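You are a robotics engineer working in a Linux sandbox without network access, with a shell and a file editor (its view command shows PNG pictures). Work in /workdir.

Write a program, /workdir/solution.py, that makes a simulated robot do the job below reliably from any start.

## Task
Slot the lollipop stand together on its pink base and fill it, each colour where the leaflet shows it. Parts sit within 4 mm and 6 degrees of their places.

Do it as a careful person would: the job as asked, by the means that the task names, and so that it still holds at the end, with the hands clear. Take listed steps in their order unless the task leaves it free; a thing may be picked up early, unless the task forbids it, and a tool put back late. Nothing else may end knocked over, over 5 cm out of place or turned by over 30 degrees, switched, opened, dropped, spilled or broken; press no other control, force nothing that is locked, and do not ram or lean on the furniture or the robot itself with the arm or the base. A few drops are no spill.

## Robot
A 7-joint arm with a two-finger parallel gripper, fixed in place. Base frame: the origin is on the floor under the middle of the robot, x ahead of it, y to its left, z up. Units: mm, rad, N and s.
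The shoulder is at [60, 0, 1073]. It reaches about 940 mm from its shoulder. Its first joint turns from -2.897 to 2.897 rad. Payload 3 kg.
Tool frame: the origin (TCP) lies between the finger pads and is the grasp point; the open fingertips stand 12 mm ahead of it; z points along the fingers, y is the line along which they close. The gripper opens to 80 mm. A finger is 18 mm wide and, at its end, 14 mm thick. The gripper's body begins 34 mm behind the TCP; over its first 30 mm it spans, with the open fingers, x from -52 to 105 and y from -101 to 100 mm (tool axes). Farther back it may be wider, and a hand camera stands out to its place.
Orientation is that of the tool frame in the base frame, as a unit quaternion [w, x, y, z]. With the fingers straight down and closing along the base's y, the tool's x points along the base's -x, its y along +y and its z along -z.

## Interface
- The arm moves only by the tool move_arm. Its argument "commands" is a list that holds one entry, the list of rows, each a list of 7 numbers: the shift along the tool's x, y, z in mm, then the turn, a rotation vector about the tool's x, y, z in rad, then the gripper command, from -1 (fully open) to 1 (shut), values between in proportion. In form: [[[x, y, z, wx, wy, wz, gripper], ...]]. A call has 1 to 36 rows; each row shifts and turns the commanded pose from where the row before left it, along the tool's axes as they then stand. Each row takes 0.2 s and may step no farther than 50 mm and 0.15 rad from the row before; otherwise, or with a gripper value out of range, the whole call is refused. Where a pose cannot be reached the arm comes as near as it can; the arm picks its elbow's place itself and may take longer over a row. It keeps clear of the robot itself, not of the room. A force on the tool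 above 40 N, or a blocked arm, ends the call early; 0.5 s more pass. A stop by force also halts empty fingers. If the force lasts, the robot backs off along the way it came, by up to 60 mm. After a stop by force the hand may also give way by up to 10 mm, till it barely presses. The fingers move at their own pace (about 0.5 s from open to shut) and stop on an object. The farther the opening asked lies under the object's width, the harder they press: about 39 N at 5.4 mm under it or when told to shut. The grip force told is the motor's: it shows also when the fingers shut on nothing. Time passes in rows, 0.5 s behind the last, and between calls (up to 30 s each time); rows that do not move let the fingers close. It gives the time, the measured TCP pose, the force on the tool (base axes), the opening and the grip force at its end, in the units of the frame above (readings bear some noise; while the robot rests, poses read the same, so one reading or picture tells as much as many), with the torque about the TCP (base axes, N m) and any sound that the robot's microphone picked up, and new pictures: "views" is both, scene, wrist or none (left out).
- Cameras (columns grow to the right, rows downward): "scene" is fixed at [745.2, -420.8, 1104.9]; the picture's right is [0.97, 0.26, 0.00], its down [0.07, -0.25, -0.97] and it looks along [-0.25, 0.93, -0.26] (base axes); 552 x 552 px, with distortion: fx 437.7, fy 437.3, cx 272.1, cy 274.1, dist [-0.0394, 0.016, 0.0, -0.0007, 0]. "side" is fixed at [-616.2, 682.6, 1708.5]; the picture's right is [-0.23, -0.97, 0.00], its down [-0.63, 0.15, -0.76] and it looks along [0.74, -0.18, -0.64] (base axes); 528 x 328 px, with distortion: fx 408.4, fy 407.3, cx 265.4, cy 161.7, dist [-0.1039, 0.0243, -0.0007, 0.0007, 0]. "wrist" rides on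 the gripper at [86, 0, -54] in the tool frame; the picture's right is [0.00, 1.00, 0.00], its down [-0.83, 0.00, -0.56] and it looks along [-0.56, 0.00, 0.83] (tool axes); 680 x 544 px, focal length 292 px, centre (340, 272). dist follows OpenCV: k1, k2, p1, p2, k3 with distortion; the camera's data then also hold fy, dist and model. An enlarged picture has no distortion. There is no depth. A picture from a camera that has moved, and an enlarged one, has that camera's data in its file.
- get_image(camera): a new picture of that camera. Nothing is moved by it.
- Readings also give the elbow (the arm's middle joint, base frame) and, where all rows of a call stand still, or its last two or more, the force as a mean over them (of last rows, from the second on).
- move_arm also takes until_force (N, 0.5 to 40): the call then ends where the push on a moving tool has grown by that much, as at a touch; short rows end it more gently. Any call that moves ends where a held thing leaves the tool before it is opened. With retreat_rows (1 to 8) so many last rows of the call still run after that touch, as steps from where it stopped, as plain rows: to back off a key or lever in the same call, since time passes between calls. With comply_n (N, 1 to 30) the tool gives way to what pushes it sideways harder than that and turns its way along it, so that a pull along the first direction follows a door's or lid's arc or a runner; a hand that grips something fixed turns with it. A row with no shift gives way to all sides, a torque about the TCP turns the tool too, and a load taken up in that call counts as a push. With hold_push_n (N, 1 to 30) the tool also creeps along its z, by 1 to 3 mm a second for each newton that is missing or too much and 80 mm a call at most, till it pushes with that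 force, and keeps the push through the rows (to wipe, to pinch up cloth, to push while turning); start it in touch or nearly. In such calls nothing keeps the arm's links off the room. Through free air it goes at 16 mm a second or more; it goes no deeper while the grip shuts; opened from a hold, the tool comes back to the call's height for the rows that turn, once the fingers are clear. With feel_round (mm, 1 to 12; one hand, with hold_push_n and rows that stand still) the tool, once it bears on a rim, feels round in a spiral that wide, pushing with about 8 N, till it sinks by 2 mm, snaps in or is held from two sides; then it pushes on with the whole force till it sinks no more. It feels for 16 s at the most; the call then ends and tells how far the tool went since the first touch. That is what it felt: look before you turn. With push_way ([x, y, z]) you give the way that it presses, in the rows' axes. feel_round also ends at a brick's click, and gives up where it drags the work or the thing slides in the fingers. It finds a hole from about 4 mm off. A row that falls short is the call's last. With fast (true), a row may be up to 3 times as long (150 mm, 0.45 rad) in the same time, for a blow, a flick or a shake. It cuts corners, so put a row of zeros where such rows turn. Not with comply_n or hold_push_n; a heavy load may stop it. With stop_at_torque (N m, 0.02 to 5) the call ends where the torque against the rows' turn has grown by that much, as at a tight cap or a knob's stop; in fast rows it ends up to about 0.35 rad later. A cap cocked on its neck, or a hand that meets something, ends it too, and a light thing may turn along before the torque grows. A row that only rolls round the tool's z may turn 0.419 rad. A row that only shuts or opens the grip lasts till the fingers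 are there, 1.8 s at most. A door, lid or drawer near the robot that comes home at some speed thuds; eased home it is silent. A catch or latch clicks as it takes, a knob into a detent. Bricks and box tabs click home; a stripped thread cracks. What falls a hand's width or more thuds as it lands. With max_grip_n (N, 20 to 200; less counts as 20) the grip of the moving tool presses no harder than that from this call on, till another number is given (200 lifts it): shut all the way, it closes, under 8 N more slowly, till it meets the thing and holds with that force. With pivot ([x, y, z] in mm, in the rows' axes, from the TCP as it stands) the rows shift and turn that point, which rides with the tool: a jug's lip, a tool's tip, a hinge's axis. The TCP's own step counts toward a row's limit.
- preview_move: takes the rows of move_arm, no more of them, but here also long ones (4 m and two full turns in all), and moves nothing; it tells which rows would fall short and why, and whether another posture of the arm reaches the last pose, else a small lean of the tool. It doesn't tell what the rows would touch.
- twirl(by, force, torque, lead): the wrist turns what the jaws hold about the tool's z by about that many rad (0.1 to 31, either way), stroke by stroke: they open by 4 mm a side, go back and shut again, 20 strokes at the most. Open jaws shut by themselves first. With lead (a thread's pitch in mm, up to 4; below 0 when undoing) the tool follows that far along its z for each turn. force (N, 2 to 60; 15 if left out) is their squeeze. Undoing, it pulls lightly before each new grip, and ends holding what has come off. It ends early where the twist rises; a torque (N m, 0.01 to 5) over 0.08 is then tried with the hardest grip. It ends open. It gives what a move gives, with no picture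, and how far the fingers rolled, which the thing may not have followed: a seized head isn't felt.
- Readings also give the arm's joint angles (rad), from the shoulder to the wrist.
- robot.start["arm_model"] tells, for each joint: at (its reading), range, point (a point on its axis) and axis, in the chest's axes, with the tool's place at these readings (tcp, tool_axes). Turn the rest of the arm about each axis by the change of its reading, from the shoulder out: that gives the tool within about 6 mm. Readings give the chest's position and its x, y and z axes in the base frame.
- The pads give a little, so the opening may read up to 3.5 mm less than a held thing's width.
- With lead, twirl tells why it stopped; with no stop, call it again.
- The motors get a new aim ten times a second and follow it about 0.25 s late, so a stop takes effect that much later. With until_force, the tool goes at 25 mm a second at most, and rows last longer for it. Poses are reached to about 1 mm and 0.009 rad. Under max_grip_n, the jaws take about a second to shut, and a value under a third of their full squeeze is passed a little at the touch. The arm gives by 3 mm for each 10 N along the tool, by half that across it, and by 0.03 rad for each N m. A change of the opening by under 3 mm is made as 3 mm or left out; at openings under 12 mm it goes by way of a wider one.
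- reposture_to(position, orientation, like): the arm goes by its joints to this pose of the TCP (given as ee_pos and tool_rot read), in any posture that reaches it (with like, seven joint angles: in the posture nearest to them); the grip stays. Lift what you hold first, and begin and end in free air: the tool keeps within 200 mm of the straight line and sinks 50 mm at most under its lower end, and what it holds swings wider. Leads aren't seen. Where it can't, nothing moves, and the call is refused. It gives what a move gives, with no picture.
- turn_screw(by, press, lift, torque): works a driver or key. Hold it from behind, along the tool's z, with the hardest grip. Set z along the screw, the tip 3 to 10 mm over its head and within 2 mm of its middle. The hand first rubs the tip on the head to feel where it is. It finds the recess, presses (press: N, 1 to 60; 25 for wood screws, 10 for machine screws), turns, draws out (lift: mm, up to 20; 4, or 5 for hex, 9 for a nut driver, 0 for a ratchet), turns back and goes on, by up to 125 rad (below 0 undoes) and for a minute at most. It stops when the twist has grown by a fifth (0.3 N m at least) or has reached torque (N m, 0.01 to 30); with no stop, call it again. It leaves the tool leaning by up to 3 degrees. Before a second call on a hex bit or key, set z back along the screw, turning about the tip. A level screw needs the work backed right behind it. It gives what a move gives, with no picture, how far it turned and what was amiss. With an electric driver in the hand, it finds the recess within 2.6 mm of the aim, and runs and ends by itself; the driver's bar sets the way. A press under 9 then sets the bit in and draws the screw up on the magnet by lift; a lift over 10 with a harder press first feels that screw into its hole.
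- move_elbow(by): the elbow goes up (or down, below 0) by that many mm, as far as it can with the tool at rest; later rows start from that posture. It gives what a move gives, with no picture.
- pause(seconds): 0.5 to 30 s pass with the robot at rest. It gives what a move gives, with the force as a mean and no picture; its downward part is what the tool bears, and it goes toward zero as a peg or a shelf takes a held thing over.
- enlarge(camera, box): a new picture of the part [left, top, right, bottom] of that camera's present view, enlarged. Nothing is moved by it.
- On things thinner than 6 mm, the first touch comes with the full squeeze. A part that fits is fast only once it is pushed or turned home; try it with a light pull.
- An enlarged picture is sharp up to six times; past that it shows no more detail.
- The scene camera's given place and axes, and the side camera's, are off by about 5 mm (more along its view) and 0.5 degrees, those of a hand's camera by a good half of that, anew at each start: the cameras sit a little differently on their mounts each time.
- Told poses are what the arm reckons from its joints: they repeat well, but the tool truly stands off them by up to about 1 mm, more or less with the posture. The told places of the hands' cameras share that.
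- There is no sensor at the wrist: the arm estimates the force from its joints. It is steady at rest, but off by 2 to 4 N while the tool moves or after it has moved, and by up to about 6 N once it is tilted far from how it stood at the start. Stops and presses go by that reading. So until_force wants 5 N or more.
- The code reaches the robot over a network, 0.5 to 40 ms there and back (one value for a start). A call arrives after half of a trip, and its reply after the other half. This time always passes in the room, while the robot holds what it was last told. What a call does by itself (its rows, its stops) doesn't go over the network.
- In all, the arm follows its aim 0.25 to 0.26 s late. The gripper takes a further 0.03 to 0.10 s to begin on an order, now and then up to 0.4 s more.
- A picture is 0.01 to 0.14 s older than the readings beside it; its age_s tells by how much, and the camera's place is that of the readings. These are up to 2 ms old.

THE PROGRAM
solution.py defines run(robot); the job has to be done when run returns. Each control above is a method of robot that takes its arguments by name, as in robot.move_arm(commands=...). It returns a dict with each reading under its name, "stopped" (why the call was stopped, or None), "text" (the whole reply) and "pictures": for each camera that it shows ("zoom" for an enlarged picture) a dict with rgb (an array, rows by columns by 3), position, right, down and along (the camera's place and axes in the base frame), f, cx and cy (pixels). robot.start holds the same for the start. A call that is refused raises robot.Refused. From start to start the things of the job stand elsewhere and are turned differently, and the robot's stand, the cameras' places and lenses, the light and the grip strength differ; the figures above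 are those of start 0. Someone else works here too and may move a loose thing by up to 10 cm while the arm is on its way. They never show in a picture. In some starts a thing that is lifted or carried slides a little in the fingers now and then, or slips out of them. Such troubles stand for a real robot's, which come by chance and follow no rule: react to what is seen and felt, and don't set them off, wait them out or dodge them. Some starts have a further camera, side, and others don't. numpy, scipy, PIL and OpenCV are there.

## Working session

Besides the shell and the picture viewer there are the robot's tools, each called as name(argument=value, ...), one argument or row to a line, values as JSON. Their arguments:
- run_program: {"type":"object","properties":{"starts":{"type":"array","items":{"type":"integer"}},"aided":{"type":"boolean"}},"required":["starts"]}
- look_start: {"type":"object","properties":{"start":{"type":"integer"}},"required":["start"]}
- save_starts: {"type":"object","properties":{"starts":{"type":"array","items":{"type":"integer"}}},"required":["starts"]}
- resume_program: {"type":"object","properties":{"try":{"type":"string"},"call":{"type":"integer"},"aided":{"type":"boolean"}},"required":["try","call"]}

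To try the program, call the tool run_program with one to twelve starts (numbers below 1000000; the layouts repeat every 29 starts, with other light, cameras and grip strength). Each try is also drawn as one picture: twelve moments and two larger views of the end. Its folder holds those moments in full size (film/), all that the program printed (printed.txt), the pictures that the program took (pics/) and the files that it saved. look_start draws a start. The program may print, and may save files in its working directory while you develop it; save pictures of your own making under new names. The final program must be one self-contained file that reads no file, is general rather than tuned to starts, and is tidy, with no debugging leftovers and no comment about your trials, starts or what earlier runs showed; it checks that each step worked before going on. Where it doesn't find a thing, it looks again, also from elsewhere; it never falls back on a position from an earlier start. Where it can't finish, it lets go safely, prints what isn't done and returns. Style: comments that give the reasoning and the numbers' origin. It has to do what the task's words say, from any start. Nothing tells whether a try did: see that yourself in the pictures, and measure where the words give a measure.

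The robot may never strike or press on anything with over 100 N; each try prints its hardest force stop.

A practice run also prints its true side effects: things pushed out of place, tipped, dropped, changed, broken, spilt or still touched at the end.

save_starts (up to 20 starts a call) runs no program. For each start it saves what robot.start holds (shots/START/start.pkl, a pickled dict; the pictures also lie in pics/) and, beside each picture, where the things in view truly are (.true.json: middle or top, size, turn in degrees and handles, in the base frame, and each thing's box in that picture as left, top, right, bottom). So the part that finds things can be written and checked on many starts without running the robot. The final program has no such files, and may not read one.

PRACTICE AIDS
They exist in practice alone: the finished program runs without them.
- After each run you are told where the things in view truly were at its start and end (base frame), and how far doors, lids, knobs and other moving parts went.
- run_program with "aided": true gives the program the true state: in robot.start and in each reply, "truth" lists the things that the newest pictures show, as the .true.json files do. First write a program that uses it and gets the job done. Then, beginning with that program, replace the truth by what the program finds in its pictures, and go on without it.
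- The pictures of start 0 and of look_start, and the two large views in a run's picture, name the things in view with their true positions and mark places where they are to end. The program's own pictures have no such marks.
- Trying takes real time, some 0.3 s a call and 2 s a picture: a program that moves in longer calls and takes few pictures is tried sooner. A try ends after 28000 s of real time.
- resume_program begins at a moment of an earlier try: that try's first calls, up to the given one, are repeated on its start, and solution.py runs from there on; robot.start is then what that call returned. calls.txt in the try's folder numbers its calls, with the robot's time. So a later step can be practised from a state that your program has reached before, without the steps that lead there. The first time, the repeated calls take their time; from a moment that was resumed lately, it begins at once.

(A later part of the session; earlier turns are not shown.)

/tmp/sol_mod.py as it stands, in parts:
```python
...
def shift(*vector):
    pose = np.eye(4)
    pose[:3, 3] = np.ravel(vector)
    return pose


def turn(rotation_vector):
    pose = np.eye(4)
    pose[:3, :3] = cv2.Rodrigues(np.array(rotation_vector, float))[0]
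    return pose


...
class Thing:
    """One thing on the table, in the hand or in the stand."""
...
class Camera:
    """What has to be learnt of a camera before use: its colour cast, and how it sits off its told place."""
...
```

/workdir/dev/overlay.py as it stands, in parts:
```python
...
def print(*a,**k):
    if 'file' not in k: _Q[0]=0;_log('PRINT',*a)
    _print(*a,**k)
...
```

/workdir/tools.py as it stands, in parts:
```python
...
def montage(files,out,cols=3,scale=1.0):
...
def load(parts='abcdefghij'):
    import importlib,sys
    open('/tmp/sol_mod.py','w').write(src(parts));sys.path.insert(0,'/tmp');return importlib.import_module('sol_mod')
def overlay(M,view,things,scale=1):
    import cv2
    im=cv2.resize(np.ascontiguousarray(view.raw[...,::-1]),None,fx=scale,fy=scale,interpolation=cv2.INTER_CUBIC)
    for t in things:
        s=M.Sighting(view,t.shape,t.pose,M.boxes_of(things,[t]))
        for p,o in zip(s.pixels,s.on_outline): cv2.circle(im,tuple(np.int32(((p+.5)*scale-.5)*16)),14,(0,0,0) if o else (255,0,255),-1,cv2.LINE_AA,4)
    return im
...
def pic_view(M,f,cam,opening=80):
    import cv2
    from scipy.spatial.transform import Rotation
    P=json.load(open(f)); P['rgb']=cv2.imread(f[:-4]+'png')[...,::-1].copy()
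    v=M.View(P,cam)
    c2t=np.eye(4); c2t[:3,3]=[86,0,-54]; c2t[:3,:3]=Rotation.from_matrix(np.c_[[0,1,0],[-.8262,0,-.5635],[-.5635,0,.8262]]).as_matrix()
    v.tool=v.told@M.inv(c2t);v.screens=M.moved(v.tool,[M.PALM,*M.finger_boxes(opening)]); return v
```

View /workdir/v/m.png

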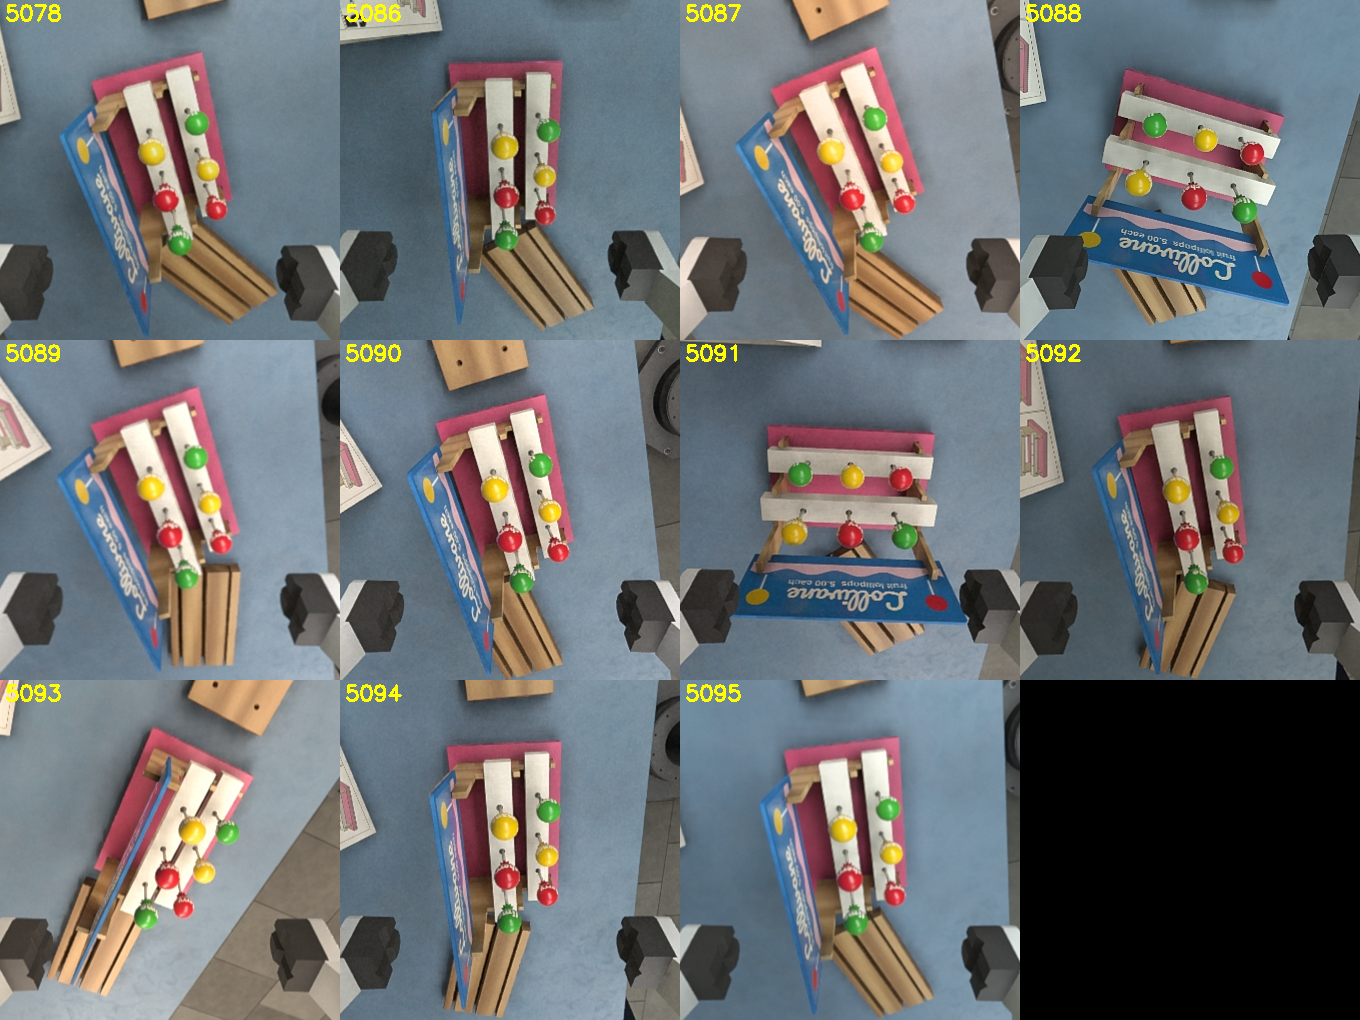

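```bash
cd /workdir && cat > /tmp/v3.py <<'E'
import sys;sys.path.insert(0,'/workdir')
from tools import *
import cv2
M=load();cam=M.Camera();ims=[]
b=M.Thing(M.BLOCK,M.shift(714,148,740)@M.turn(-45*M.DEG*M.Z))
for f in sorted(glob.glob('runs/073_start5087/pics/*_wrist.json')):
    n=int(f[-14:-11])
    if 39<=n<=134:
        v=pic_view(M,f,cam,40);im=overlay(M,v,[b]);cv2.putText(im,'%d %s'%(n,v.tool[:3,3].round()),(5,35),0,1.1,(0,255,255),2);ims.append(im)
print(len(ims));montage(ims,'v/m.png',5,.45)
E
python3 /tmp/v3.py; sed -n 36,60p runs/073_start5087/calls.txt | tr '\n' ';'
```

```text
15
36 77.4 s move_arm;37 78.9 s move_arm;38 78.9 s get_image;39 79.0 s enlarge;40 79.9 s move_arm;41 85.4 s move_arm;42 86.3 s move_arm;43 87.8 s move_arm;44 88.9 s move_arm;45 91.2 s move_arm;46 98.1 s move_arm;47 100.6 s move_arm;48 100.6 s get_image;49 103.2 s move_arm;50 103.2 s get_image;51 105.0 s move_arm;52 106.1 s move_arm;53 108.4 s move_arm;54 108.4 s get_image;55 108.5 s enlarge;56 108.5 s enlarge;57 110.2 s move_arm;58 112.5 s move_arm;59 114.8 s move_arm;60 117.1 s move_arm;
```

View /workdir/v/m.png

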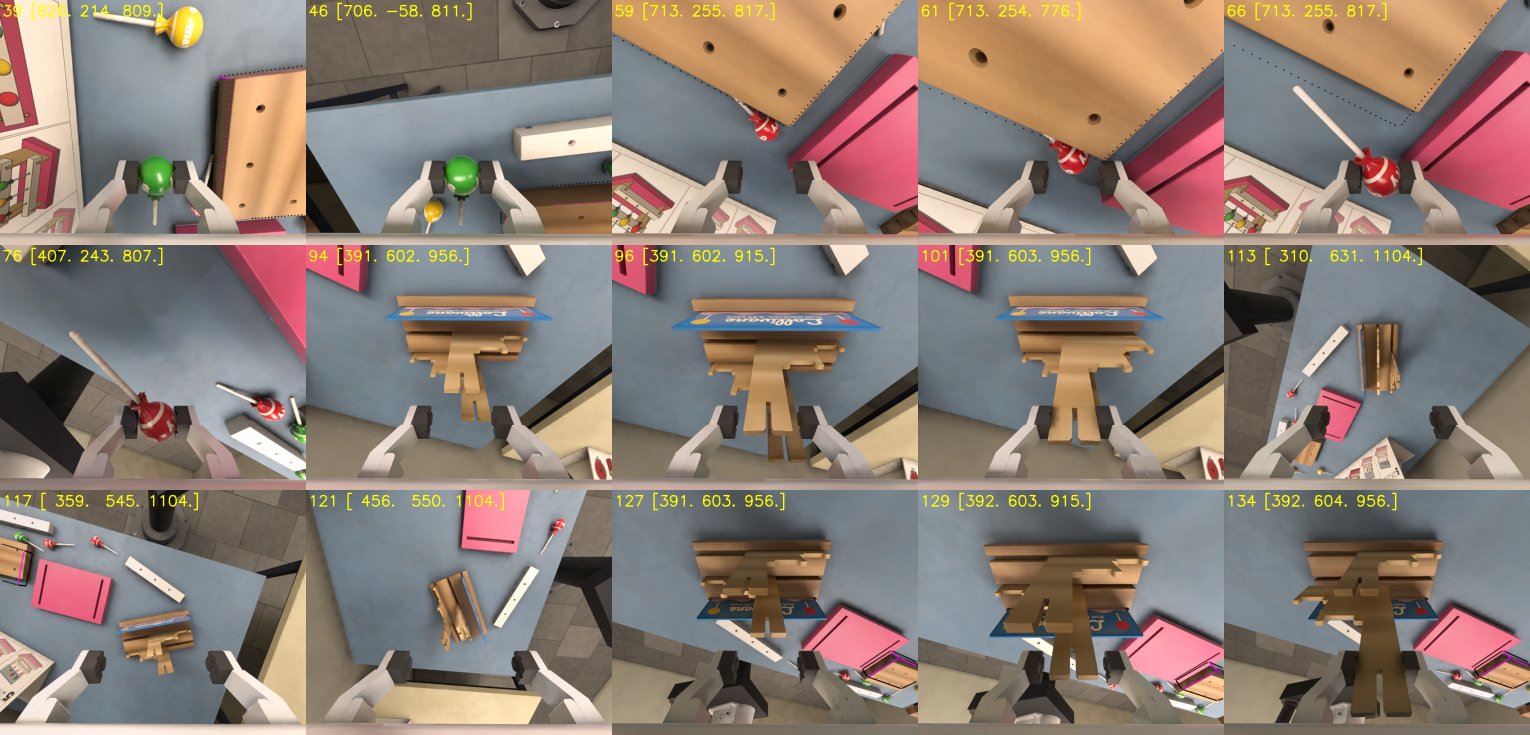

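```bash
cd /workdir && cmp solution.py runs/073_start5095/solution.py && echo "same as tested"; python3 -m py_compile solution.py && echo compiles; grep -n "^import\|^from" solution.py; grep -nE "open\(|pickle|imread|imwrite|truth|TODO|debug|[Ss]tart [0-9]|trial" solution.py
```

```text
same as tested
compiles
9:import contextlib
10:import functools
11:import itertools
12:import typing
14:import cv2
15:import numpy as np
16:from numpy.linalg import inv, norm
17:from scipy.spatial.transform import Rotation
```

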